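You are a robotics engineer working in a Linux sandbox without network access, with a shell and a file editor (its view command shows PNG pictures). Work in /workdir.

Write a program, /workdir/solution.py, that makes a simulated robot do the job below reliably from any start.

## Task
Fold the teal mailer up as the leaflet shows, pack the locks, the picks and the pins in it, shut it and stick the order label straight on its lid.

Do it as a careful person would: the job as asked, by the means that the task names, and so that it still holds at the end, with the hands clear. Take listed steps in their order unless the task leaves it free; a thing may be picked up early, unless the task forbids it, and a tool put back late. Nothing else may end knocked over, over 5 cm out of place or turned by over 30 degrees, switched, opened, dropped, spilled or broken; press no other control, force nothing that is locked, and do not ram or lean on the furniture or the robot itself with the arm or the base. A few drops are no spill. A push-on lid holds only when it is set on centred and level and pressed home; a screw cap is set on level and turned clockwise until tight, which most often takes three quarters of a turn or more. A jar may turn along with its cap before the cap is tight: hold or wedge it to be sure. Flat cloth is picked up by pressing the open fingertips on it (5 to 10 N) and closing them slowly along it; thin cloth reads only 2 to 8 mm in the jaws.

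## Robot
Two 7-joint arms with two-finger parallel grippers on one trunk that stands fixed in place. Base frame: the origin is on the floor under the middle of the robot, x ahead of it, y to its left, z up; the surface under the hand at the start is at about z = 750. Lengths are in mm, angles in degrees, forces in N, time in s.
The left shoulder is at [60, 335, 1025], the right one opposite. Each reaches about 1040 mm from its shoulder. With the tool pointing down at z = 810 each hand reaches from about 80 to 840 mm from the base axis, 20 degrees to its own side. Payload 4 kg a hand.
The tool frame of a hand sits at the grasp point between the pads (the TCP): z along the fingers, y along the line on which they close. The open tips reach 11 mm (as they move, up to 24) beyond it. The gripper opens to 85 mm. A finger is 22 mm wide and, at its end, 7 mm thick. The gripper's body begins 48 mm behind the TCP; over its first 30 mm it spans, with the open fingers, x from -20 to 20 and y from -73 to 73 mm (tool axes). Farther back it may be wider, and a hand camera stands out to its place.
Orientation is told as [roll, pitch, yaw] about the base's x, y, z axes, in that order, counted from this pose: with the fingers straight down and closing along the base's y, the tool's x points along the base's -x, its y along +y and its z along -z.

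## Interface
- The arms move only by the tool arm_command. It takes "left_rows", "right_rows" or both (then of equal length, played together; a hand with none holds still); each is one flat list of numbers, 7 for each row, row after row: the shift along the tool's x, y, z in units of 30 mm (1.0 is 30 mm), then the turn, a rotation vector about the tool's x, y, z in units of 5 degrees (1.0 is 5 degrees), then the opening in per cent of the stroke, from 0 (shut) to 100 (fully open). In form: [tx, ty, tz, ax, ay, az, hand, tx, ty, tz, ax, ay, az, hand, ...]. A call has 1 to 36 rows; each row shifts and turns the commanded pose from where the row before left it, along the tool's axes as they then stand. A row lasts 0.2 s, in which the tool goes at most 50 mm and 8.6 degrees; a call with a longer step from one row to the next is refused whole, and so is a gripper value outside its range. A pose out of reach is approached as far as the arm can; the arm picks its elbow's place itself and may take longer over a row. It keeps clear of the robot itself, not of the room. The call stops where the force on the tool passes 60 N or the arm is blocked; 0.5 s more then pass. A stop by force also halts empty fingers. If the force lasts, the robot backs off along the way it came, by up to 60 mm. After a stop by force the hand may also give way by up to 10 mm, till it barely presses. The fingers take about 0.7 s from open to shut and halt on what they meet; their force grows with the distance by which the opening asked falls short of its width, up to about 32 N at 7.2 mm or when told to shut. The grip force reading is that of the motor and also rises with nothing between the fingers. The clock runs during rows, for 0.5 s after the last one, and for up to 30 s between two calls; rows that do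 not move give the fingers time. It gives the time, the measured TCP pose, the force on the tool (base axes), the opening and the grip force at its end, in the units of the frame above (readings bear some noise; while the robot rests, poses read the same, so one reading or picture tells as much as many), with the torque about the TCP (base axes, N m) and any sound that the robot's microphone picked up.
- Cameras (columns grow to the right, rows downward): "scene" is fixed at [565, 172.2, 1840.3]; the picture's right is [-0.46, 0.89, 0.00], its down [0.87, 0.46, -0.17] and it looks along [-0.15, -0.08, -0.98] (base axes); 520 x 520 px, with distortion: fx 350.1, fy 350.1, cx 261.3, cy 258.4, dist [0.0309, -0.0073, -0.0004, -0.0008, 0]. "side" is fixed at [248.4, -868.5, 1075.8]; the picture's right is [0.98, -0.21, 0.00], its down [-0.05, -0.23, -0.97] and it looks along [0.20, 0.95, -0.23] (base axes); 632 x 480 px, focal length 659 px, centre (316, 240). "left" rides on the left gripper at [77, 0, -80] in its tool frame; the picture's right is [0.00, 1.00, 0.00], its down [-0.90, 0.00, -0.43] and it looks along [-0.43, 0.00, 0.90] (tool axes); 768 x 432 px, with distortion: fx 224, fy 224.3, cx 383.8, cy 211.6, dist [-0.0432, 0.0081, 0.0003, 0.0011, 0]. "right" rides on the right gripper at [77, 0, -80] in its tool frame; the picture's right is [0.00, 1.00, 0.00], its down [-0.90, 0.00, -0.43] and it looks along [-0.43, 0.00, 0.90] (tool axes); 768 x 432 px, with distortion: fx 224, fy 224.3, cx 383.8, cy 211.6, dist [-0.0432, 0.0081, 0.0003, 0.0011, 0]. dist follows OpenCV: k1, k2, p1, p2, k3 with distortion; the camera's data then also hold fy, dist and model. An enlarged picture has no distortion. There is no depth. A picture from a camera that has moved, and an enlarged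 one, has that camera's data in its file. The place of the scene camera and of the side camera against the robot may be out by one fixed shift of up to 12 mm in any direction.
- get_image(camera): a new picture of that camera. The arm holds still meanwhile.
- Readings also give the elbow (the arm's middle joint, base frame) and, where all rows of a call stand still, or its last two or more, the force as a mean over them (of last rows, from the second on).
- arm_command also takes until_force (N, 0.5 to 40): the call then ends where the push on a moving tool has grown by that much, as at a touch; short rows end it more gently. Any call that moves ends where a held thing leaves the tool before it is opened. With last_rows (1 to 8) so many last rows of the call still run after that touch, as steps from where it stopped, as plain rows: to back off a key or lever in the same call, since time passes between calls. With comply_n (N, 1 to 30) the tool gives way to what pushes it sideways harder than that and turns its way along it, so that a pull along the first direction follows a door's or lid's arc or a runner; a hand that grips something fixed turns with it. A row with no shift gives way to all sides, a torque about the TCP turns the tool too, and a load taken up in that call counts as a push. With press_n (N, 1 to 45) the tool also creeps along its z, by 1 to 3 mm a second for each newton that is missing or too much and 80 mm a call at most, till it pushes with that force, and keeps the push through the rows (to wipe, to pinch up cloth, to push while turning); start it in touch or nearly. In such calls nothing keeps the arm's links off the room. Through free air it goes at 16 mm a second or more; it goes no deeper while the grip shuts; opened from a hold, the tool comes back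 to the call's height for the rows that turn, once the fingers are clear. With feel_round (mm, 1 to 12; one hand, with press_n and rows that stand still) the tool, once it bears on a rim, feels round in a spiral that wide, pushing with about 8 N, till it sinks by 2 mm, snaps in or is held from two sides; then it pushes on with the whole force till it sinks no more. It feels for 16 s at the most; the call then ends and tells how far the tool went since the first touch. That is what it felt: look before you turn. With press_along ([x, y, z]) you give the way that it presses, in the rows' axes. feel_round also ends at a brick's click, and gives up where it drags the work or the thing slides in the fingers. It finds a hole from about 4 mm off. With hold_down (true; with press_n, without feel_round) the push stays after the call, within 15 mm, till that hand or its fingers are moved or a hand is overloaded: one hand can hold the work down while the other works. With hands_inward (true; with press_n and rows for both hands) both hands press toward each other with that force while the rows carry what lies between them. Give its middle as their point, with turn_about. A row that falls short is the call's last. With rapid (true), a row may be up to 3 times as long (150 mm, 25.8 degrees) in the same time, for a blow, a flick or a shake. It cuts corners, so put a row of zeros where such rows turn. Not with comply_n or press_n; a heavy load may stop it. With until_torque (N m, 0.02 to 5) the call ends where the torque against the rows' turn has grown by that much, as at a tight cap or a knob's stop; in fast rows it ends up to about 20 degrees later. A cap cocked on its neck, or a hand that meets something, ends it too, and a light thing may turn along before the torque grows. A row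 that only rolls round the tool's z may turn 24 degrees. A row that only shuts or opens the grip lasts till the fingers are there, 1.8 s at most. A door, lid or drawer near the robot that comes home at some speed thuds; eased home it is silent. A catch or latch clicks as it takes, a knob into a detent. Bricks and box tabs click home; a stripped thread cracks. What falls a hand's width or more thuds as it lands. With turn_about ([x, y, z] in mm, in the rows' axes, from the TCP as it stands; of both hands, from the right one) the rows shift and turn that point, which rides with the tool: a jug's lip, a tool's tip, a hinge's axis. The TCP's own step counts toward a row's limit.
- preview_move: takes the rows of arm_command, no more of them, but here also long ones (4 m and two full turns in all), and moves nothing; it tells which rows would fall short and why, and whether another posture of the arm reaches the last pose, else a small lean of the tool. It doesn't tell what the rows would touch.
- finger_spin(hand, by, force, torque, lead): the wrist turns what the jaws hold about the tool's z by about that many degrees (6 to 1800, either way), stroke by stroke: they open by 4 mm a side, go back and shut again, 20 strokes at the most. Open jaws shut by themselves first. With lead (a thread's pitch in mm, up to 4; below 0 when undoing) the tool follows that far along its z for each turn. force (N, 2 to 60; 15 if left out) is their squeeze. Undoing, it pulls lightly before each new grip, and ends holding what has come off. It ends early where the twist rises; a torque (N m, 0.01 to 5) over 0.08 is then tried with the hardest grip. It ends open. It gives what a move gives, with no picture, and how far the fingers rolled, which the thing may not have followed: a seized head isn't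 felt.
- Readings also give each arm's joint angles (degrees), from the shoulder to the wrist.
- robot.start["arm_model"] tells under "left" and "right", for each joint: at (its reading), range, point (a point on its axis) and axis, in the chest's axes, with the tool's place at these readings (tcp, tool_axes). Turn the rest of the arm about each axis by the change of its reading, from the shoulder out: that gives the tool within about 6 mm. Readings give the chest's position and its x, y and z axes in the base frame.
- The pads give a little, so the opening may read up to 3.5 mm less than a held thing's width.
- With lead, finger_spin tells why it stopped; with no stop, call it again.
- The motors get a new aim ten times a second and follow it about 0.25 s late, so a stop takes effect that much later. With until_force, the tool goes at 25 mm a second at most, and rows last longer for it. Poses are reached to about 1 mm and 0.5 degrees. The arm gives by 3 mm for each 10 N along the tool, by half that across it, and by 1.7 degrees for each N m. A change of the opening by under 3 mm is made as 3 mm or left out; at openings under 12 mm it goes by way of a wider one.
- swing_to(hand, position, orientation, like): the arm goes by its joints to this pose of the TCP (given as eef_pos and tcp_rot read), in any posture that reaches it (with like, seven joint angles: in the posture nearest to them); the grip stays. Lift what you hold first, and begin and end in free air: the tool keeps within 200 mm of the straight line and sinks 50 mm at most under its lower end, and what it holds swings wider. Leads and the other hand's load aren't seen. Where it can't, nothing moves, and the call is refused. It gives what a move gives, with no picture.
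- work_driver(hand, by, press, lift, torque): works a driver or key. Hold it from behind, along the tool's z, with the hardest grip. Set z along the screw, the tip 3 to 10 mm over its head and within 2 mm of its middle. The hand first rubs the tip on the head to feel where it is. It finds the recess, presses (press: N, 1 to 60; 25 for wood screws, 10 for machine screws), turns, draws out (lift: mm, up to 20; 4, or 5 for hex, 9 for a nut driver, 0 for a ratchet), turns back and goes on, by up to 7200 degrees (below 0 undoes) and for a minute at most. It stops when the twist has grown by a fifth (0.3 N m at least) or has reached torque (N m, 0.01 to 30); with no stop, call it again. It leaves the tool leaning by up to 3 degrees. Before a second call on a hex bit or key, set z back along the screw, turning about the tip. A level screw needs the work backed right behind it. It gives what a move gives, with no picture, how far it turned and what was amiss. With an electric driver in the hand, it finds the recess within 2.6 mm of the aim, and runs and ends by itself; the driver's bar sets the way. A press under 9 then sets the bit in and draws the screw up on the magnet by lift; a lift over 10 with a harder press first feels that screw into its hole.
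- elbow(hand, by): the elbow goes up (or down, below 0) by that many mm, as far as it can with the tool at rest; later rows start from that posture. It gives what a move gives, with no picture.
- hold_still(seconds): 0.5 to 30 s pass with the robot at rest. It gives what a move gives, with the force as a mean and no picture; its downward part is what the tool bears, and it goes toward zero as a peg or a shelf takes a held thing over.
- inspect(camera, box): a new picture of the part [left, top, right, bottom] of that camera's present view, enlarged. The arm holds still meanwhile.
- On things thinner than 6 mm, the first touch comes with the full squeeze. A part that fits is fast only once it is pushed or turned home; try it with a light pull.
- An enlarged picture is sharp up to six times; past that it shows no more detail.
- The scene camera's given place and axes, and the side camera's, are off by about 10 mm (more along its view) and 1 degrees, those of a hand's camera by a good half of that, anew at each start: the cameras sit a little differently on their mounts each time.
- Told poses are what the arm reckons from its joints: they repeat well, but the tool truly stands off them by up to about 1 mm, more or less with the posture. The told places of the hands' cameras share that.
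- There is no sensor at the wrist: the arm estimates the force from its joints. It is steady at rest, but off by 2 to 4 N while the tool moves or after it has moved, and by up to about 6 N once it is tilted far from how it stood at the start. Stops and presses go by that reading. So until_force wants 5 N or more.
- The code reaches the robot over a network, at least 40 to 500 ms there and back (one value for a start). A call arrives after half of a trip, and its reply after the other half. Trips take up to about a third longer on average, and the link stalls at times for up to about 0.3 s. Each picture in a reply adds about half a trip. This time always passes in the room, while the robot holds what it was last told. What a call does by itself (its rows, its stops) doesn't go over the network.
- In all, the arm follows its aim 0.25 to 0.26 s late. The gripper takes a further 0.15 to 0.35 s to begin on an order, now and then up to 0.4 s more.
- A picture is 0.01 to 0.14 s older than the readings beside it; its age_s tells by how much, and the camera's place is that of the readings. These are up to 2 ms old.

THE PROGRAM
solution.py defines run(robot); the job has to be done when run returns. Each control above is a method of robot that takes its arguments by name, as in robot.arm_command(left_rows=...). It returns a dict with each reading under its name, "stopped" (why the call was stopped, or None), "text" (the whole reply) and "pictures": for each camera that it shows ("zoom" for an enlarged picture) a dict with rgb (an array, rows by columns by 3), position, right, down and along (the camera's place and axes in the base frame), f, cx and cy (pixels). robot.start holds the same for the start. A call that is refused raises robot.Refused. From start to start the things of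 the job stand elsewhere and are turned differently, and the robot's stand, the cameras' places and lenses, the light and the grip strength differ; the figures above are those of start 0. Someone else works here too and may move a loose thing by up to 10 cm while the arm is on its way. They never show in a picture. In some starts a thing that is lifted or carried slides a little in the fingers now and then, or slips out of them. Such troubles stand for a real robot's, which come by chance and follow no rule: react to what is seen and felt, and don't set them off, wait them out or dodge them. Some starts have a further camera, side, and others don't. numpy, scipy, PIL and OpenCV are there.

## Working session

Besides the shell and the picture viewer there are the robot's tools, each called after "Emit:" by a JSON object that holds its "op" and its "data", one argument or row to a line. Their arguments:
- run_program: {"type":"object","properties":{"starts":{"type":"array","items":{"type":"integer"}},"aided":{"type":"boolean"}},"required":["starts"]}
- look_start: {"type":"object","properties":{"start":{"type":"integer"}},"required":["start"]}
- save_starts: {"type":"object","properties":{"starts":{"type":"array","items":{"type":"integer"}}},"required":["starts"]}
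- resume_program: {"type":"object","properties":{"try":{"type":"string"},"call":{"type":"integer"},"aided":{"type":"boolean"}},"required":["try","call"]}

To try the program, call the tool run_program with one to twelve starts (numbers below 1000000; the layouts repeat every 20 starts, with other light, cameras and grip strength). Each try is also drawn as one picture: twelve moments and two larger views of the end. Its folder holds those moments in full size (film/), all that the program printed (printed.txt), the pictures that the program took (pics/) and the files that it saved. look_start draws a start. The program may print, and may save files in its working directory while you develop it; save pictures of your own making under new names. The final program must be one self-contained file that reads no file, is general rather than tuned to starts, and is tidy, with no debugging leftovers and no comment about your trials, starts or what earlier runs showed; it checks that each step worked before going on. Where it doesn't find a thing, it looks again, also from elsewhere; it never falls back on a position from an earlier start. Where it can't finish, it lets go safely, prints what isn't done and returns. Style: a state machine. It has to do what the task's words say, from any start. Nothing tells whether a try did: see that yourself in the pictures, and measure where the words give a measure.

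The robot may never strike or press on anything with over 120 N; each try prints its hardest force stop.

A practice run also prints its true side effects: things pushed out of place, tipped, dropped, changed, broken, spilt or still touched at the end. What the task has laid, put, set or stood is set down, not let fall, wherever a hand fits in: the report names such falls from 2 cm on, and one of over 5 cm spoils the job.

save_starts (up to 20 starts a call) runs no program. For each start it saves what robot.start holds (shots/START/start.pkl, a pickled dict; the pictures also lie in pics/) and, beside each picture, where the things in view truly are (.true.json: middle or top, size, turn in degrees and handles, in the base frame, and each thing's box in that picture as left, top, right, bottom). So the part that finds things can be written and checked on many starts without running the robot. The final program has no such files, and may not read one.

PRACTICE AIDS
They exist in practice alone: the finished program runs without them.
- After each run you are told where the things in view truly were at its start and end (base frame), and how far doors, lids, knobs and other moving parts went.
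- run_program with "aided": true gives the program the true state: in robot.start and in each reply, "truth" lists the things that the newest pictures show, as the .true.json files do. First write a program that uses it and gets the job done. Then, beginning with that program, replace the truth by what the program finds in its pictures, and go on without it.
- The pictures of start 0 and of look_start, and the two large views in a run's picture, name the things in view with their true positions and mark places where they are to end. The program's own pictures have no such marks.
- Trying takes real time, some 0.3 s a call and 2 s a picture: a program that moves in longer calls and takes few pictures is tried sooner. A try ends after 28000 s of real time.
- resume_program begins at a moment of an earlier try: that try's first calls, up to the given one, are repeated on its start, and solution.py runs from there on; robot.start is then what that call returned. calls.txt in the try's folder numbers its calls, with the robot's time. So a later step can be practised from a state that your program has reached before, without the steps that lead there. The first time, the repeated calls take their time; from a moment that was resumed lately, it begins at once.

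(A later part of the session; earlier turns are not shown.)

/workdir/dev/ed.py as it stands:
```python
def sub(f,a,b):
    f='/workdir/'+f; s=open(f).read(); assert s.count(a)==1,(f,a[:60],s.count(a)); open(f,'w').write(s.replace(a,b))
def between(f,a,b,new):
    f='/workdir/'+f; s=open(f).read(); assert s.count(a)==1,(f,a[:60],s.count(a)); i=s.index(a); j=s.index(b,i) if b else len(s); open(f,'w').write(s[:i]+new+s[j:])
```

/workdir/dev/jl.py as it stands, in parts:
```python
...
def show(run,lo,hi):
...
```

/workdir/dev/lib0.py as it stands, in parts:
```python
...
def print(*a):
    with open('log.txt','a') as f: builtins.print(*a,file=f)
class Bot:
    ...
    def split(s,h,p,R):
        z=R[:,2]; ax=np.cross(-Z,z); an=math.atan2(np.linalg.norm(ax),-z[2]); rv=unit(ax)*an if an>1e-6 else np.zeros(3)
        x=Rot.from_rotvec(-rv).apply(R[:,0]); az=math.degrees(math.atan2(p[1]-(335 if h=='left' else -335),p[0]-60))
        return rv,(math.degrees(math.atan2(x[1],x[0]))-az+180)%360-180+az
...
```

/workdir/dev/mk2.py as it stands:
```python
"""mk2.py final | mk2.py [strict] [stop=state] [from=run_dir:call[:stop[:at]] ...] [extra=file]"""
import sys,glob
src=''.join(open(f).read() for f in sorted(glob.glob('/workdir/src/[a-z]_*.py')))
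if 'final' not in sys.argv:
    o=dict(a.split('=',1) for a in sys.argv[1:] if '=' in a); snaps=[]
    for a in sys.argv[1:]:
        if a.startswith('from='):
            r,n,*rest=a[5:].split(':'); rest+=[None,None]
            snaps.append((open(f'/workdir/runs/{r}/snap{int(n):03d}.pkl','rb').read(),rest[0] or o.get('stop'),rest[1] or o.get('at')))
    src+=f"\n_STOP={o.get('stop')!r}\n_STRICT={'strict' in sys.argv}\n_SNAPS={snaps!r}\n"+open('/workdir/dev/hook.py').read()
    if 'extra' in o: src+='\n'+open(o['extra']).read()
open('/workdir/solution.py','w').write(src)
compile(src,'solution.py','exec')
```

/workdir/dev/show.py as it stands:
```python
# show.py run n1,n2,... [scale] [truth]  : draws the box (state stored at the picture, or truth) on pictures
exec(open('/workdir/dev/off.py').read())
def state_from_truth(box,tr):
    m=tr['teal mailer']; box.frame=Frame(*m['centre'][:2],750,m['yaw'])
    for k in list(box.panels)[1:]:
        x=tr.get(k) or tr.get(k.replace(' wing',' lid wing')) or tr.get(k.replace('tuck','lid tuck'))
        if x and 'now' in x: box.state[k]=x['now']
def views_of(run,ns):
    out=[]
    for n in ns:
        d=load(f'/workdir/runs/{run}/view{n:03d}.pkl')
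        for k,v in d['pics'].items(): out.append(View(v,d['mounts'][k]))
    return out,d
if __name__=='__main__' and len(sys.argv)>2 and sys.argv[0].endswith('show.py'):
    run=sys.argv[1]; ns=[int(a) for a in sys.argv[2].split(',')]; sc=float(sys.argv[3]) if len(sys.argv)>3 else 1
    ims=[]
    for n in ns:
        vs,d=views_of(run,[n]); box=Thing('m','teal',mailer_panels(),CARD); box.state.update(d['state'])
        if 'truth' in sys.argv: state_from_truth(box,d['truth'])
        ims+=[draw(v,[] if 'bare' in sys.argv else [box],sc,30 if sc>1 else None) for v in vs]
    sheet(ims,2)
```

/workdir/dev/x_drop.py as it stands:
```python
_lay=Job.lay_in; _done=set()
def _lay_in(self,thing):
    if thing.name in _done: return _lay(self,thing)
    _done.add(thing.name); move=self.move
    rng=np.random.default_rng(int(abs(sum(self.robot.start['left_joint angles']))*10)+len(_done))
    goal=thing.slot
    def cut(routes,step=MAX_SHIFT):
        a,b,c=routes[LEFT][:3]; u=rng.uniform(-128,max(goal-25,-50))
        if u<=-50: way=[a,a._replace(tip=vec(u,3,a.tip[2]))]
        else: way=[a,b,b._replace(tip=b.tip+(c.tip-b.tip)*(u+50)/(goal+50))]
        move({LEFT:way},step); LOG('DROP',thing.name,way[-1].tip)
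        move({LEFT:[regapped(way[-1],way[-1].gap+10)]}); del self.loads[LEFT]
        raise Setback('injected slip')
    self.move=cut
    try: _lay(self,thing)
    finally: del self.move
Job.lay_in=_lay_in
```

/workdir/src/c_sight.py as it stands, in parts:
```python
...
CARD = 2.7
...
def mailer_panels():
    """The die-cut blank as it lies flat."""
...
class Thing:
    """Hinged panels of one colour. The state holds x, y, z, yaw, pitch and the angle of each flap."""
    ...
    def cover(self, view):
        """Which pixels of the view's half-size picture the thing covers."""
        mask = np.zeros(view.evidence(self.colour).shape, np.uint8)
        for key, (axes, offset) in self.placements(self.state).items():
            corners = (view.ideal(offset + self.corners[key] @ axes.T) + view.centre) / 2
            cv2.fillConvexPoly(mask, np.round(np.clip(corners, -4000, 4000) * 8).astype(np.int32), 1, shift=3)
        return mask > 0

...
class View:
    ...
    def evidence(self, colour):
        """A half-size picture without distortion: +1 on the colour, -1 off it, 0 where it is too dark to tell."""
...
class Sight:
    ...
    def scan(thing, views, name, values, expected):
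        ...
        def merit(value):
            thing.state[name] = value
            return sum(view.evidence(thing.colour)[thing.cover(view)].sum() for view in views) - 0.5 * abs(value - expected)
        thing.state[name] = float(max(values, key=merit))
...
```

View /tmp/a.png

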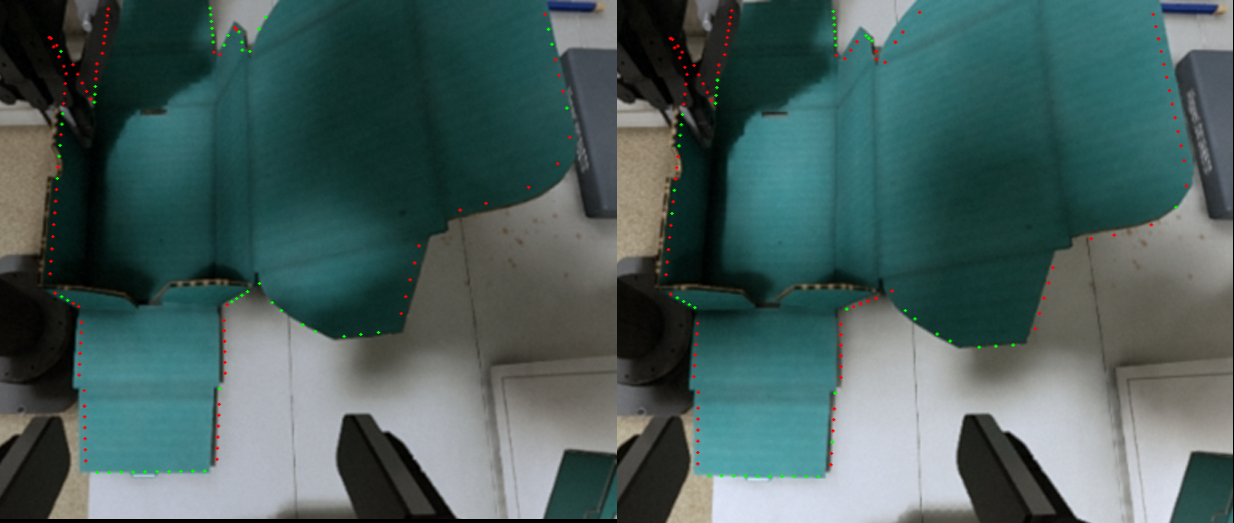

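```bash
cd /workdir; cat > /tmp/t6.py <<'E'
exec(open('/workdir/dev/show.py').read().split("if __name__")[0])
import os,re
def curve(run,n,ear):
    vs,d=views_of(run,[n]); box=Thing('m','teal',mailer_panels(),CARD); box.state.update(d['state']); out=[]
    for a in (0,10,20,30,45,60,75,86,100):
        box.state[ear]=a; out.append(sum(v.evidence('teal')[box.cover(v)].sum() for v in vs))
    return (np.array(out)-out[7]).astype(int)
for run in ('086_start11','080_start113','086_start0','086_start5','083_start17','084_start4'):
    L=open(f'/workdir/runs/{run}/log.txt').read().split('\n'); marks=[(int(m[2]),m[1]) for l in L for m in [re.match(r'== (.*) #(\d+) t',l)] if m]
    ns=sorted(int(f[-7:-4]) for f in glob.glob(f'/workdir/runs/{run}/view*.pkl'))
    for (a,name),(b,_) in zip(marks,marks[1:]):
        if name.endswith(' ear'):
            n=[k for k in ns if a<k<=b][-1]; ear=name[9:]
            other=ear.replace('back','front') if 'back' in ear else None
            print(run,n,ear,curve(run,n,ear),'| unfolded',curve(run,n,other) if other else '')
E
python3 /tmp/t6.py
```

```text
086_start11 84 right back ear [-180 -122  -71  -39   -9    0    0    0    0] | unfolded [0 0 0 0 0 0 0 0 0]
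086_start11 104 right front ear [-64 -19  -5   0   0   0   0   0   0] | unfolded 
086_start11 121 right front ear [-62 -17  -6   0   0   0   0   0   0] | unfolded 
086_start11 131 right front ear [34 33 28 18 10  0  0  0  0] | unfolded 
086_start11 143 left back ear [-298 -269 -221 -176 -112  -43    0    0    0] | unfolded [-13   4   3   0   0   0   0   0   0]
086_start11 150 left front ear [-2 26 31 21 13  1  0  0  0] | unfolded 
080_start113 82 right back ear [-172 -110  -57  -31   -6    0    0    0    0] | unfolded [7 3 0 0 0 0 0 0 0]
080_start113 96 right front ear [-87 -77 -48 -24  -8   0   0   0   0] | unfolded 
080_start113 114 left back ear [ -58  -84 -109 -120 -103  -73  -34    0   28] | unfolded [-13  -6  -2  -1  -1   0   0   0   0]
080_start113 124 left back ear [-369 -319 -270 -210 -123  -43    0    0    0] | unfolded [-4  2  0  0  0  0  0  0  0]
080_start113 131 left front ear [-71 -65 -42 -25  -7   0   0   0   0] | unfolded 
086_start0 78 right back ear [-139  -76  -43  -21   -7    0    0    0    0] | unfolded [6 1 0 0 0 0 0 0 0]
086_start0 92 right front ear [-193 -140  -85  -46  -16    3    0    0    0] | unfolded 
086_start0 104 left back ear [-316 -271 -227 -170  -94  -30    0    0    0] | unfolded [11  5  2  0  0  0  0  0  0]
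086_start0 111 left front ear [-181 -128  -77  -50  -17    0    0    0    0] | unfolded 
086_start5 84 right back ear [-144  -86  -38  -24   -1    0    0    0    0] | unfolded [-1  1  0  0  0  0  0  0  0]
086_start5 98 right front ear [4 4 4 4 4 2 0 0 0] | unfolded 
086_start5 109 left back ear [-331 -288 -228 -167  -89  -30    0    0    0] | unfolded [-21   8   6   1   0   0   0   0   0]
086_start5 116 left front ear [21 20 18 12  8  5  0  0  0] | unfolded 
083_start17 82 right back ear [-148  -92  -49  -21   -3    0    0    0    0] | unfolded [2 0 0 0 0 0 0 0 0]
083_start17 96 right front ear [-173 -117  -66  -35   -8    0    0    0    0] | unfolded 
083_start17 108 left back ear [-353 -303 -239 -174  -83  -14    0    0    0] | unfolded [-5 12  8  0  0  0  0  0  0]
083_start17 115 left front ear [-270 -204 -141  -90  -37   -3    0    0    0] | unfolded 
084_start4 96 right back ear [-139  -81  -35  -17   -2    0    0    0    0] | unfolded [3 0 0 0 0 0 0 0 0]
084_start4 111 right front ear [-88 -79 -52 -29  -7   0   0   0   0] | unfolded 
084_start4 122 left back ear [-340 -296 -238 -179  -97  -36    0    0    0] | unfolded [-2  6  2  0  0  0  0  0  0]
084_start4 129 left front ear [-113  -97  -67  -37  -12    0    0    0    0] | unfolded 
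```

```bash
cd /workdir; python3 - <<'E'
exec(open('dev/ed.py').read())
sub('src/c_sight.py',' - 0.5 * abs(value - expected)',' - abs(value - expected)')
E
python3 dev/mk2.py extra=dev/x_drop.py
```

```text
(no output)
```

Emit:
{"op": "run_program", "data": {
  "starts": [0,5,7,16,17,18],
  "aided": true
}}

```text
start 0: the program ran to its end; ended at 1076 s after 428 calls; force stops 0; side effects: none; picture: runs/087_start0/film.png
truly, at the start (base frame, mm): teal mailer middle [387.0, 94.0, 751.0], turned -90.0 degrees; locks middle [470.0, 456.0, 767.0], turned -99.0 degrees; teal mailer inside top [391.0, 94.0, 753.0], turned -90.0 degrees; picks middle [333.0, 484.0, 767.0], turned -97.0 degrees; pins middle [401.0, 470.0, 767.0], turned -106.0 degrees; order label middle [396.0, -253.0, 825.0], turned -89.0 degrees; goods board middle [401.0, 470.0, 754.0], turned -102.0 degrees; teal mailer right outer wall middle [387.0, -22.0, 751.0], turned to -0.0 degrees (shut 90.0, open 0.0); parcel middle [592.0, 620.0, 785.0], turned -90.0 degrees; teal mailer right front ear middle [310.0, -13.0, 751.0], turned to -0.0 degrees (shut 90.0, open 0.0); teal mailer right wall top middle [387.0, -53.0, 751.0], turned to -0.0 degrees (shut 90.0, open 0.0); teal mailer front wall middle [308.0, 94.0, 751.0], turned to 0.0 degrees (shut 90.0, open 0.0); teal mailer right back ear middle [465.0, -13.0, 751.0], turned to 0.0 degrees (shut 90.0, open 0.0); teal mailer back wall middle [466.0, 94.0, 751.0], turned to -0.0 degrees (shut 90.0, open 0.0); teal mailer right inner wall middle [387.0, -83.0, 751.0], turned to -0.0 degrees (shut 90.0, open 0.0); label cassette middle [620.0, 420.0, 774.0], turned -90.0 degrees
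truly, at the end (base frame, mm): teal mailer middle [413.0, 120.0, 751.0], turned -93.0 degrees; locks middle [420.0, 178.0, 771.0], turned -2.0 degrees; teal mailer inside top [417.0, 120.0, 753.0], turned -93.0 degrees; picks middle [415.0, 79.0, 761.0], turned 177.0 degrees; pins middle [416.0, 124.0, 761.0], turned 177.0 degrees; order label middle [413.0, 100.0, 806.0], turned -91.0 degrees; teal mailer right wall top middle [409.0, 35.0, 806.0], turned to 92.4 degrees (shut 90.0, open 0.0); teal mailer left wall top middle [417.0, 205.0, 806.0], turned to 94.4 degrees (shut 90.0, open 0.0); teal mailer left front ear middle [387.0, 206.0, 778.0], turned to 89.4 degrees (shut 90.0, open 0.0); teal mailer right front ear middle [380.0, 36.0, 778.0], turned to 89.4 degrees (shut 90.0, open 0.0); teal mailer right outer wall middle [409.0, 32.0, 779.0], turned to 89.5 degrees (shut 90.0, open 0.0); teal mailer left outer wall middle [417.0, 209.0, 779.0], turned to 89.5 degrees (shut 90.0, open 0.0); teal mailer right inner wall middle [409.0, 39.0, 780.0], turned to 86.8 degrees (shut 90.0, open 0.0); teal mailer left lid wing middle [417.0, 197.0, 784.0], turned to 91.1 degrees (shut 90.0, open 0.0); teal mailer right lid wing middle [411.0, 48.0, 785.0], turned to 103.3 degrees (shut 90.0, open 0.0); teal mailer left inner wall middle [416.0, 201.0, 779.0], turned to 84.9 degrees (shut 90.0, open 0.0)
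truly, parts that move: teal mailer right outer wall turns from 90 (shut) to 0 (open) degrees: -0 at the start, -0 to 89.9 on the way, 89.5 at the end; teal mailer right front ear turns from 90 (shut) to 0 (open) degrees: -0 at the start, -53.5 to 150.9 on the way, 89.4 at the end; teal mailer right wall top turns from 90 (shut) to 0 (open) degrees: -0 at the start, -0 to 94.9 on the way, 92.4 at the end; teal mailer front wall turns from 90 (shut) to 0 (open) degrees: 0 at the start, 0 to 153.4 on the way, 89.3 at the end; teal mailer right back ear turns from 90 (shut) to 0 (open) degrees: 0 at the start, -1.4 to 153.1 on the way, 89.4 at the end; teal mailer back wall turns from 90 (shut) to 0 (open) degrees: -0 at the start, -0 to 135.4 on the way, 91.2 at the end; teal mailer right inner wall turns from 90 (shut) to 0 (open) degrees: -0 at the start, -0 to 108.5 on the way, 86.8 at the end; teal mailer left wall top turns from 90 (shut) to 0 (open) degrees: -0 at the start, -0 to 94.7 on the way, 94.4 at the end
Setback in 'pack the locks': injected slip
Setback in 'pack the picks': injected slip
Setback in 'pack the pins': the fingers do not hold the pins
Setback in 'pack the pins': injected slip
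The mailer is folded, packed, shut and labelled.

start 5: the program ran to its end; ended at 993 s after 413 calls; force stops 0; side effects: none; picture: runs/087_start5/film.png
truly, at the start (base frame, mm): teal mailer middle [511.0, 155.0, 751.0], turned -107.0 degrees; locks middle [485.0, 487.0, 767.0], turned 86.0 degrees; teal mailer inside top [514.0, 153.0, 753.0], turned -107.0 degrees; picks middle [624.0, 471.0, 767.0], turned 88.0 degrees; pins middle [554.0, 479.0, 767.0], turned 79.0 degrees; order label middle [490.0, -258.0, 825.0], turned -91.0 degrees; teal mailer right inner wall middle [460.0, -15.0, 751.0], turned to -0.0 degrees (shut 90.0, open 0.0); teal mailer right wall top middle [468.0, 14.0, 751.0], turned to -0.0 degrees (shut 90.0, open 0.0); teal mailer right front ear middle [405.0, 74.0, 751.0], turned to -0.0 degrees (shut 90.0, open 0.0); teal mailer right outer wall middle [477.0, 43.0, 751.0], turned to -0.0 degrees (shut 90.0, open 0.0); teal mailer right back ear middle [554.0, 29.0, 751.0], turned to 0.0 degrees (shut 90.0, open 0.0); goods board middle [554.0, 479.0, 754.0], turned 83.0 degrees; teal mailer front wall middle [435.0, 177.0, 751.0], turned to 0.0 degrees (shut 90.0, open 0.0); label feeder middle [540.0, -258.0, 787.0], turned -91.0 degrees; teal mailer left front ear middle [467.0, 280.0, 751.0], turned to -0.0 degrees (shut 90.0, open 0.0); teal mailer right lid wing middle [633.0, 17.0, 751.0], turned to 0.0 degrees (shut 90.0, open 0.0)
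truly, at the end (base frame, mm): teal mailer middle [434.0, 116.0, 751.0], turned -92.0 degrees; locks middle [436.0, 166.0, 761.0], turned -2.0 degrees; teal mailer inside top [438.0, 115.0, 753.0], turned -92.0 degrees; picks middle [432.0, 79.0, 761.0], turned -1.0 degrees; pins middle [432.0, 122.0, 769.0], turned 178.0 degrees; order label middle [436.0, 96.0, 806.0], turned -91.0 degrees; teal mailer right wall top middle [431.0, 30.0, 806.0], turned to 92.3 degrees (shut 90.0, open 0.0); teal mailer left wall top middle [437.0, 201.0, 806.0], turned to 94.6 degrees (shut 90.0, open 0.0); teal mailer left front ear middle [408.0, 202.0, 778.0], turned to 89.4 degrees (shut 90.0, open 0.0); teal mailer right front ear middle [402.0, 31.0, 778.0], turned to 89.4 degrees (shut 90.0, open 0.0); teal mailer right outer wall middle [431.0, 27.0, 779.0], turned to 89.5 degrees (shut 90.0, open 0.0); teal mailer left outer wall middle [437.0, 204.0, 779.0], turned to 89.5 degrees (shut 90.0, open 0.0); teal mailer right inner wall middle [431.0, 34.0, 780.0], turned to 86.9 degrees (shut 90.0, open 0.0); teal mailer right lid wing middle [432.0, 43.0, 785.0], turned to 103.3 degrees (shut 90.0, open 0.0); teal mailer left lid wing middle [438.0, 192.0, 784.0], turned to 92.6 degrees (shut 90.0, open 0.0); teal mailer left inner wall middle [437.0, 197.0, 779.0], turned to 84.7 degrees (shut 90.0, open 0.0)
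truly, parts that move: teal mailer right inner wall turns from 90 (shut) to 0 (open) degrees: -0 at the start, -0 to 109.7 on the way, 86.9 at the end; teal mailer right wall top turns from 90 (shut) to 0 (open) degrees: -0 at the start, -2.6 to 95 on the way, 92.3 at the end; teal mailer right front ear turns from 90 (shut) to 0 (open) degrees: -0 at the start, -59 to 153.6 on the way, 89.4 at the end; teal mailer right outer wall turns from 90 (shut) to 0 (open) degrees: -0 at the start, -0 to 90.7 on the way, 89.5 at the end; teal mailer right back ear turns from 90 (shut) to 0 (open) degrees: 0 at the start, -1.4 to 154.5 on the way, 89.4 at the end; teal mailer front wall turns from 90 (shut) to 0 (open) degrees: 0 at the start, -1.4 to 155 on the way, 89.3 at the end; teal mailer left front ear turns from 90 (shut) to 0 (open) degrees: -0 at the start, -59 to 154.3 on the way, 89.4 at the end; teal mailer right lid wing turns from 90 (shut) to 0 (open) degrees: 0 at the start, -2.5 to 172 on the way, 103.3 at the end
Setback in 'pack the locks': injected slip
Setback in 'pack the picks': injected slip
Setback in 'pack the pins': injected slip
The mailer is folded, packed, shut and labelled.

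start 7: the program ran to its end; ended at 1029 s after 461 calls; force stops 0; side effects: none; picture: runs/087_start7/film.png
truly, at the start (base frame, mm): teal mailer middle [357.0, -20.0, 751.0], turned -117.0 degrees; locks middle [324.0, 264.0, 767.0], turned 158.0 degrees; teal mailer inside top [360.0, -22.0, 753.0], turned -117.0 degrees; picks middle [385.0, 391.0, 767.0], turned 160.0 degrees; pins middle [354.0, 327.0, 767.0], turned 151.0 degrees; order label middle [353.0, -414.0, 825.0], turned -90.0 degrees; label cassette middle [570.0, 270.0, 774.0], turned -90.0 degrees; teal mailer right lid wing middle [452.0, -178.0, 751.0], turned to 0.0 degrees (shut 90.0, open 0.0); teal mailer lid middle [496.0, -91.0, 751.0], turned to -0.0 degrees (shut 90.0, open 0.0); teal mailer back wall middle [427.0, -56.0, 751.0], turned to -0.0 degrees (shut 90.0, open 0.0); teal mailer right back ear middle [377.0, -151.0, 751.0], turned to 0.0 degrees (shut 90.0, open 0.0); goods board middle [354.0, 327.0, 754.0], turned 155.0 degrees; teal mailer tuck flap middle [562.0, -125.0, 751.0], turned to -0.0 degrees (shut 90.0, open 0.0); teal mailer right outer wall middle [304.0, -123.0, 751.0], turned to -0.0 degrees (shut 90.0, open 0.0); parcel middle [542.0, 470.0, 785.0], turned -90.0 degrees; teal mailer left inner wall middle [437.0, 138.0, 751.0], turned to -0.0 degrees (shut 90.0, open 0.0)
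truly, at the end (base frame, mm): teal mailer middle [403.0, -42.0, 751.0], turned -92.0 degrees; locks middle [405.0, 7.0, 761.0], turned -2.0 degrees; teal mailer inside top [407.0, -42.0, 753.0], turned -92.0 degrees; picks middle [398.0, -82.0, 761.0], turned -2.0 degrees; pins middle [403.0, -37.0, 761.0], turned -2.0 degrees; order label middle [404.0, -62.0, 806.0], turned -91.0 degrees; teal mailer right wall top middle [400.0, -127.0, 806.0], turned to 92.0 degrees (shut 90.0, open 0.0); teal mailer left wall top middle [406.0, 43.0, 806.0], turned to 94.0 degrees (shut 90.0, open 0.0); teal mailer left front ear middle [377.0, 44.0, 778.0], turned to 89.4 degrees (shut 90.0, open 0.0); teal mailer right front ear middle [371.0, -126.0, 778.0], turned to 89.4 degrees (shut 90.0, open 0.0); teal mailer right outer wall middle [400.0, -130.0, 779.0], turned to 89.5 degrees (shut 90.0, open 0.0); teal mailer left outer wall middle [406.0, 47.0, 779.0], turned to 89.5 degrees (shut 90.0, open 0.0); teal mailer right inner wall middle [400.0, -123.0, 780.0], turned to 87.2 degrees (shut 90.0, open 0.0); teal mailer left lid wing middle [407.0, 34.0, 784.0], turned to 92.6 degrees (shut 90.0, open 0.0); teal mailer right lid wing middle [401.0, -114.0, 785.0], turned to 103.3 degrees (shut 90.0, open 0.0); teal mailer left inner wall middle [406.0, 40.0, 779.0], turned to 85.3 degrees (shut 90.0, open 0.0)
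truly, parts that move: teal mailer right lid wing turns from 90 (shut) to 0 (open) degrees: 0 at the start, 0 to 172 on the way, 103.3 at the end; teal mailer lid turns from 90 (shut) to 0 (open) degrees: -0 at the start, -77.7 to 93.2 on the way, 91.5 at the end; teal mailer back wall turns from 90 (shut) to 0 (open) degrees: -0 at the start, -0 to 138.8 on the way, 91.2 at the end; teal mailer right back ear turns from 90 (shut) to 0 (open) degrees: 0 at the start, -1.2 to 164.1 on the way, 89.4 at the end; teal mailer tuck flap turns from 90 (shut) to 0 (open) degrees: -0 at the start, -0 to 136.4 on the way, 88 at the end; teal mailer right outer wall turns from 90 (shut) to 0 (open) degrees: -0 at the start, -0 to 90.4 on the way, 89.5 at the end; teal mailer left inner wall turns from 90 (shut) to 0 (open) degrees: -0 at the start, -0 to 110.4 on the way, 85.3 at the end; teal mailer left wall top turns from 90 (shut) to 0 (open) degrees: -0 at the start, -1.1 to 98.5 on the way, 94 at the end
Setback in 'pack the locks': injected slip
Setback in 'pack the picks': injected slip
Setback in 'pack the pins': the fingers meet something beside the pins
Setback in 'pack the pins': injected slip
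The mailer is folded, packed, shut and labelled.

start 16: the program ran to its end; ended at 1129 s after 448 calls; force stops 0; side effects: order picks was dropped, not set down; picks was let fall 6 cm into its place; picture: runs/087_start16/film.png
truly, at the start (base frame, mm): teal mailer middle [431.0, -147.0, 751.0], turned -55.0 degrees; locks middle [390.0, 174.0, 767.0], turned 108.0 degrees; teal mailer inside top [435.0, -145.0, 753.0], turned -55.0 degrees; picks middle [525.0, 212.0, 767.0], turned 110.0 degrees; pins middle [457.0, 193.0, 767.0], turned 101.0 degrees; order label middle [442.0, -449.0, 825.0], turned -90.0 degrees; goods board middle [457.0, 193.0, 754.0], turned 105.0 degrees; label cassette middle [670.0, 220.0, 774.0], turned -90.0 degrees; teal mailer left lid wing middle [503.0, 23.0, 751.0], turned to 0.0 degrees (shut 90.0, open 0.0); pencil middle [690.0, 147.0, 753.0], turned -90.0 degrees; pencil middle [690.0, 123.0, 753.0], turned -90.0 degrees; pencil middle [690.0, 99.0, 753.0], turned -90.0 degrees; pencil middle [690.0, 75.0, 753.0], turned -90.0 degrees; teal mailer left back ear middle [432.0, -15.0, 751.0], turned to 0.0 degrees (shut 90.0, open 0.0); teal mailer tuck flap middle [619.0, -14.0, 751.0], turned to -0.0 degrees (shut 90.0, open 0.0); teal mailer lid middle [559.0, -57.0, 751.0], turned to -0.0 degrees (shut 90.0, open 0.0)
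truly, at the end (base frame, mm): teal mailer middle [386.0, -72.0, 751.0], turned -97.0 degrees; locks middle [394.0, -24.0, 761.0], turned -9.0 degrees; teal mailer inside top [390.0, -72.0, 753.0], turned -97.0 degrees; picks middle [409.0, -66.0, 761.0], turned -7.0 degrees; pins middle [373.0, -66.0, 782.0], turned -7.0 degrees; order label middle [387.0, -93.0, 815.0], turned -100.0 degrees; teal mailer right wall top middle [375.0, -156.0, 806.0], turned to 92.3 degrees (shut 90.0, open 0.0); teal mailer left wall top middle [397.0, 13.0, 806.0], turned to 94.0 degrees (shut 90.0, open 0.0); teal mailer right lid wing middle [377.0, -144.0, 794.0], turned to 103.2 degrees (shut 90.0, open 0.0); teal mailer left front ear middle [367.0, 16.0, 778.0], turned to 89.4 degrees (shut 90.0, open 0.0); teal mailer right outer wall middle [375.0, -160.0, 779.0], turned to 89.5 degrees (shut 90.0, open 0.0); teal mailer left lid wing middle [396.0, 4.0, 793.0], turned to 91.1 degrees (shut 90.0, open 0.0); teal mailer right front ear middle [345.0, -152.0, 778.0], turned to 89.4 degrees (shut 90.0, open 0.0); teal mailer right inner wall middle [376.0, -153.0, 780.0], turned to 87.0 degrees (shut 90.0, open 0.0); teal mailer left outer wall middle [397.0, 16.0, 779.0], turned to 89.5 degrees (shut 90.0, open 0.0); teal mailer right back ear middle [405.0, -160.0, 778.0], turned to 89.4 degrees (shut 90.0, open 0.0)
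truly, parts that move: teal mailer left lid wing turns from 90 (shut) to 0 (open) degrees: 0 at the start, -0.5 to 172 on the way, 91.1 at the end; teal mailer left back ear turns from 90 (shut) to 0 (open) degrees: 0 at the start, 0 to 152 on the way, 89.4 at the end; teal mailer tuck flap turns from 90 (shut) to 0 (open) degrees: -0 at the start, -0 to 140.9 on the way, 93.9 at the end; teal mailer lid turns from 90 (shut) to 0 (open) degrees: -0 at the start, -72.2 to 95.7 on the way, 83.5 at the end; teal mailer right front ear turns from 90 (shut) to 0 (open) degrees: -0 at the start, -53.7 to 151.7 on the way, 89.4 at the end; teal mailer right wall top turns from 90 (shut) to 0 (open) degrees: -0 at the start, -1.3 to 94.9 on the way, 92.3 at the end; teal mailer right outer wall turns from 90 (shut) to 0 (open) degrees: -0 at the start, -0 to 90.1 on the way, 89.5 at the end; teal mailer right inner wall turns from 90 (shut) to 0 (open) degrees: -0 at the start, -0 to 109.3 on the way, 87 at the end
Setback in 'pack the locks': injected slip
Setback in 'pack the picks': injected slip
Setback in 'pack the pins': injected slip
Setback in 'shut the lid': the lid flap stands at 40 degrees
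Setback in 'shut the lid': the lid flap stands at 42 degrees
The mailer is folded, packed, shut and labelled.

start 17: the program ran to its end; ended at 1063 s after 401 calls; force stops 0; side effects: order locks was dropped, not set down; locks was let fall 5 cm into its place; picture: runs/087_start17/film.png
truly, at the start (base frame, mm): teal mailer middle [344.0, -61.0, 751.0], turned -79.0 degrees; locks middle [348.0, 236.0, 767.0], turned 176.0 degrees; teal mailer inside top [347.0, -61.0, 753.0], turned -79.0 degrees; picks middle [365.0, 375.0, 767.0], turned 178.0 degrees; pins middle [357.0, 305.0, 767.0], turned 169.0 degrees; order label middle [341.0, -410.0, 825.0], turned -89.0 degrees; label cassette middle [570.0, 270.0, 774.0], turned -90.0 degrees; goods board middle [357.0, 305.0, 754.0], turned 173.0 degrees; parcel middle [542.0, 470.0, 785.0], turned -90.0 degrees; pencil middle [590.0, 197.0, 753.0], turned -90.0 degrees; postal scale tare key middle [645.0, 402.0, 776.0], slid to -0.0 (shut 0.0, open 3.0); pencil middle [590.0, 173.0, 753.0], turned -90.0 degrees; teal mailer back wall middle [421.0, -46.0, 751.0], turned to -0.0 degrees (shut 90.0, open 0.0); teal mailer right back ear middle [440.0, -152.0, 751.0], turned to 0.0 degrees (shut 90.0, open 0.0); teal mailer lid middle [497.0, -32.0, 751.0], turned to -0.0 degrees (shut 90.0, open 0.0); teal mailer right lid wing middle [516.0, -127.0, 751.0], turned to 0.0 degrees (shut 90.0, open 0.0)
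truly, at the end (base frame, mm): teal mailer middle [381.0, -38.0, 751.0], turned -90.0 degrees; locks middle [383.0, 20.0, 771.0], turned 1.0 degrees; teal mailer inside top [385.0, -37.0, 753.0], turned -90.0 degrees; picks middle [379.0, -78.0, 761.0], turned 1.0 degrees; pins middle [381.0, -33.0, 761.0], turned 0.0 degrees; order label middle [383.0, -57.0, 806.0], turned -89.0 degrees; teal mailer right wall top middle [382.0, -123.0, 806.0], turned to 92.4 degrees (shut 90.0, open 0.0); teal mailer left wall top middle [381.0, 48.0, 806.0], turned to 93.5 degrees (shut 90.0, open 0.0); teal mailer right front ear middle [352.0, -123.0, 778.0], turned to 89.4 degrees (shut 90.0, open 0.0); teal mailer left front ear middle [351.0, 47.0, 778.0], turned to 89.4 degrees (shut 90.0, open 0.0); teal mailer right outer wall middle [382.0, -126.0, 779.0], turned to 89.5 degrees (shut 90.0, open 0.0); teal mailer left outer wall middle [381.0, 51.0, 779.0], turned to 89.5 degrees (shut 90.0, open 0.0); teal mailer right inner wall middle [382.0, -119.0, 780.0], turned to 86.9 degrees (shut 90.0, open 0.0); teal mailer left lid wing middle [381.0, 39.0, 784.0], turned to 92.5 degrees (shut 90.0, open 0.0); teal mailer right lid wing middle [382.0, -110.0, 785.0], turned to 103.3 degrees (shut 90.0, open 0.0); teal mailer left inner wall middle [381.0, 44.0, 779.0], turned to 85.8 degrees (shut 90.0, open 0.0)
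truly, parts that move: postal scale tare key slides from 0 (shut) to 3 (open) mm: -0 at the start, -0 to -0 on the way, -0 at the end; teal mailer back wall turns from 90 (shut) to 0 (open) degrees: -0 at the start, -0 to 135.2 on the way, 91.2 at the end; teal mailer right back ear turns from 90 (shut) to 0 (open) degrees: 0 at the start, -1.2 to 153.4 on the way, 89.4 at the end; teal mailer lid turns from 90 (shut) to 0 (open) degrees: -0 at the start, -73.2 to 93.3 on the way, 91.5 at the end; teal mailer right lid wing turns from 90 (shut) to 0 (open) degrees: 0 at the start, -0.1 to 172 on the way, 103.3 at the end; teal mailer right outer wall turns from 90 (shut) to 0 (open) degrees: -0 at the start, -0 to 90.1 on the way, 89.5 at the end; teal mailer right wall top turns from 90 (shut) to 0 (open) degrees: -0 at the start, -0 to 94.9 on the way, 92.4 at the end; teal mailer left back ear turns from 90 (shut) to 0 (open) degrees: 0 at the start, -1.3 to 152.3 on the way, 89.4 at the end
Setback in 'pack the locks': injected slip
Setback in 'pack the picks': injected slip
Setback in 'pack the pins': injected slip
The mailer is folded, packed, shut and labelled.

start 18: the program ran to its end; ended at 974 s after 421 calls; force stops 0; side effects: none; picture: runs/087_start18/film.png
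truly, at the start (base frame, mm): teal mailer middle [354.0, -87.0, 751.0], turned -83.0 degrees; locks middle [486.0, 220.0, 767.0], turned -88.0 degrees; teal mailer inside top [358.0, -87.0, 753.0], turned -83.0 degrees; picks middle [346.0, 223.0, 767.0], turned -86.0 degrees; pins middle [416.0, 222.0, 767.0], turned -95.0 degrees; order label middle [403.0, -459.0, 825.0], turned -90.0 degrees; teal mailer right lid wing middle [522.0, -164.0, 751.0], turned to 0.0 degrees (shut 90.0, open 0.0); teal mailer right back ear middle [444.0, -184.0, 751.0], turned to 0.0 degrees (shut 90.0, open 0.0); teal mailer lid middle [509.0, -68.0, 751.0], turned to -0.0 degrees (shut 90.0, open 0.0); teal mailer back wall middle [432.0, -77.0, 751.0], turned to -0.0 degrees (shut 90.0, open 0.0); teal mailer tuck flap middle [582.0, -58.0, 751.0], turned to -0.0 degrees (shut 90.0, open 0.0); teal mailer right outer wall middle [369.0, -202.0, 751.0], turned to -0.0 degrees (shut 90.0, open 0.0); teal mailer right wall top middle [372.0, -233.0, 751.0], turned to -0.0 degrees (shut 90.0, open 0.0); label cassette middle [620.0, 220.0, 774.0], turned -90.0 degrees; teal mailer right inner wall middle [376.0, -263.0, 751.0], turned to -0.0 degrees (shut 90.0, open 0.0); goods board middle [416.0, 222.0, 754.0], turned -91.0 degrees
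truly, at the end (base frame, mm): teal mailer middle [408.0, -84.0, 751.0], turned -90.0 degrees; locks middle [396.0, -35.0, 761.0], turned -179.0 degrees; teal mailer inside top [412.0, -84.0, 753.0], turned -90.0 degrees; picks middle [390.0, -124.0, 761.0], turned -179.0 degrees; pins middle [396.0, -79.0, 761.0], turned -179.0 degrees; order label middle [411.0, -105.0, 806.0], turned -89.0 degrees; teal mailer right wall top middle [408.0, -169.0, 806.0], turned to 92.4 degrees (shut 90.0, open 0.0); teal mailer left wall top middle [407.0, 1.0, 806.0], turned to 94.2 degrees (shut 90.0, open 0.0); teal mailer right front ear middle [379.0, -169.0, 778.0], turned to 89.4 degrees (shut 90.0, open 0.0); teal mailer left front ear middle [378.0, 1.0, 778.0], turned to 89.4 degrees (shut 90.0, open 0.0); teal mailer right outer wall middle [408.0, -172.0, 779.0], turned to 89.5 degrees (shut 90.0, open 0.0); teal mailer left outer wall middle [407.0, 5.0, 779.0], turned to 89.5 degrees (shut 90.0, open 0.0); teal mailer right inner wall middle [408.0, -165.0, 780.0], turned to 86.8 degrees (shut 90.0, open 0.0); teal mailer left lid wing middle [408.0, -7.0, 784.0], turned to 91.7 degrees (shut 90.0, open 0.0); teal mailer left inner wall middle [407.0, -2.0, 779.0], turned to 85.1 degrees (shut 90.0, open 0.0); teal mailer right lid wing middle [409.0, -156.0, 785.0], turned to 103.3 degrees (shut 90.0, open 0.0)
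truly, parts that move: teal mailer right lid wing turns from 90 (shut) to 0 (open) degrees: 0 at the start, 0 to 172 on the way, 103.3 at the end; teal mailer right back ear turns from 90 (shut) to 0 (open) degrees: 0 at the start, -1.3 to 155.5 on the way, 89.4 at the end; teal mailer lid turns from 90 (shut) to 0 (open) degrees: -0 at the start, -75.7 to 94.4 on the way, 91.5 at the end; teal mailer back wall turns from 90 (shut) to 0 (open) degrees: -0 at the start, -0 to 136.9 on the way, 91.2 at the end; teal mailer tuck flap turns from 90 (shut) to 0 (open) degrees: -0 at the start, -0 to 137.6 on the way, 88 at the end; teal mailer right outer wall turns from 90 (shut) to 0 (open) degrees: -0 at the start, -0 to 89.9 on the way, 89.5 at the end; teal mailer right wall top turns from 90 (shut) to 0 (open) degrees: -0 at the start, -0 to 94.8 on the way, 92.4 at the end; teal mailer right inner wall turns from 90 (shut) to 0 (open) degrees: -0 at the start, -8.7 to 108.8 on the way, 86.8 at the end
Setback in 'pack the locks': injected slip
Setback in 'pack the picks': injected slip
Setback in 'pack the pins': injected slip
The mailer is folded, packed, shut and labelled.
```

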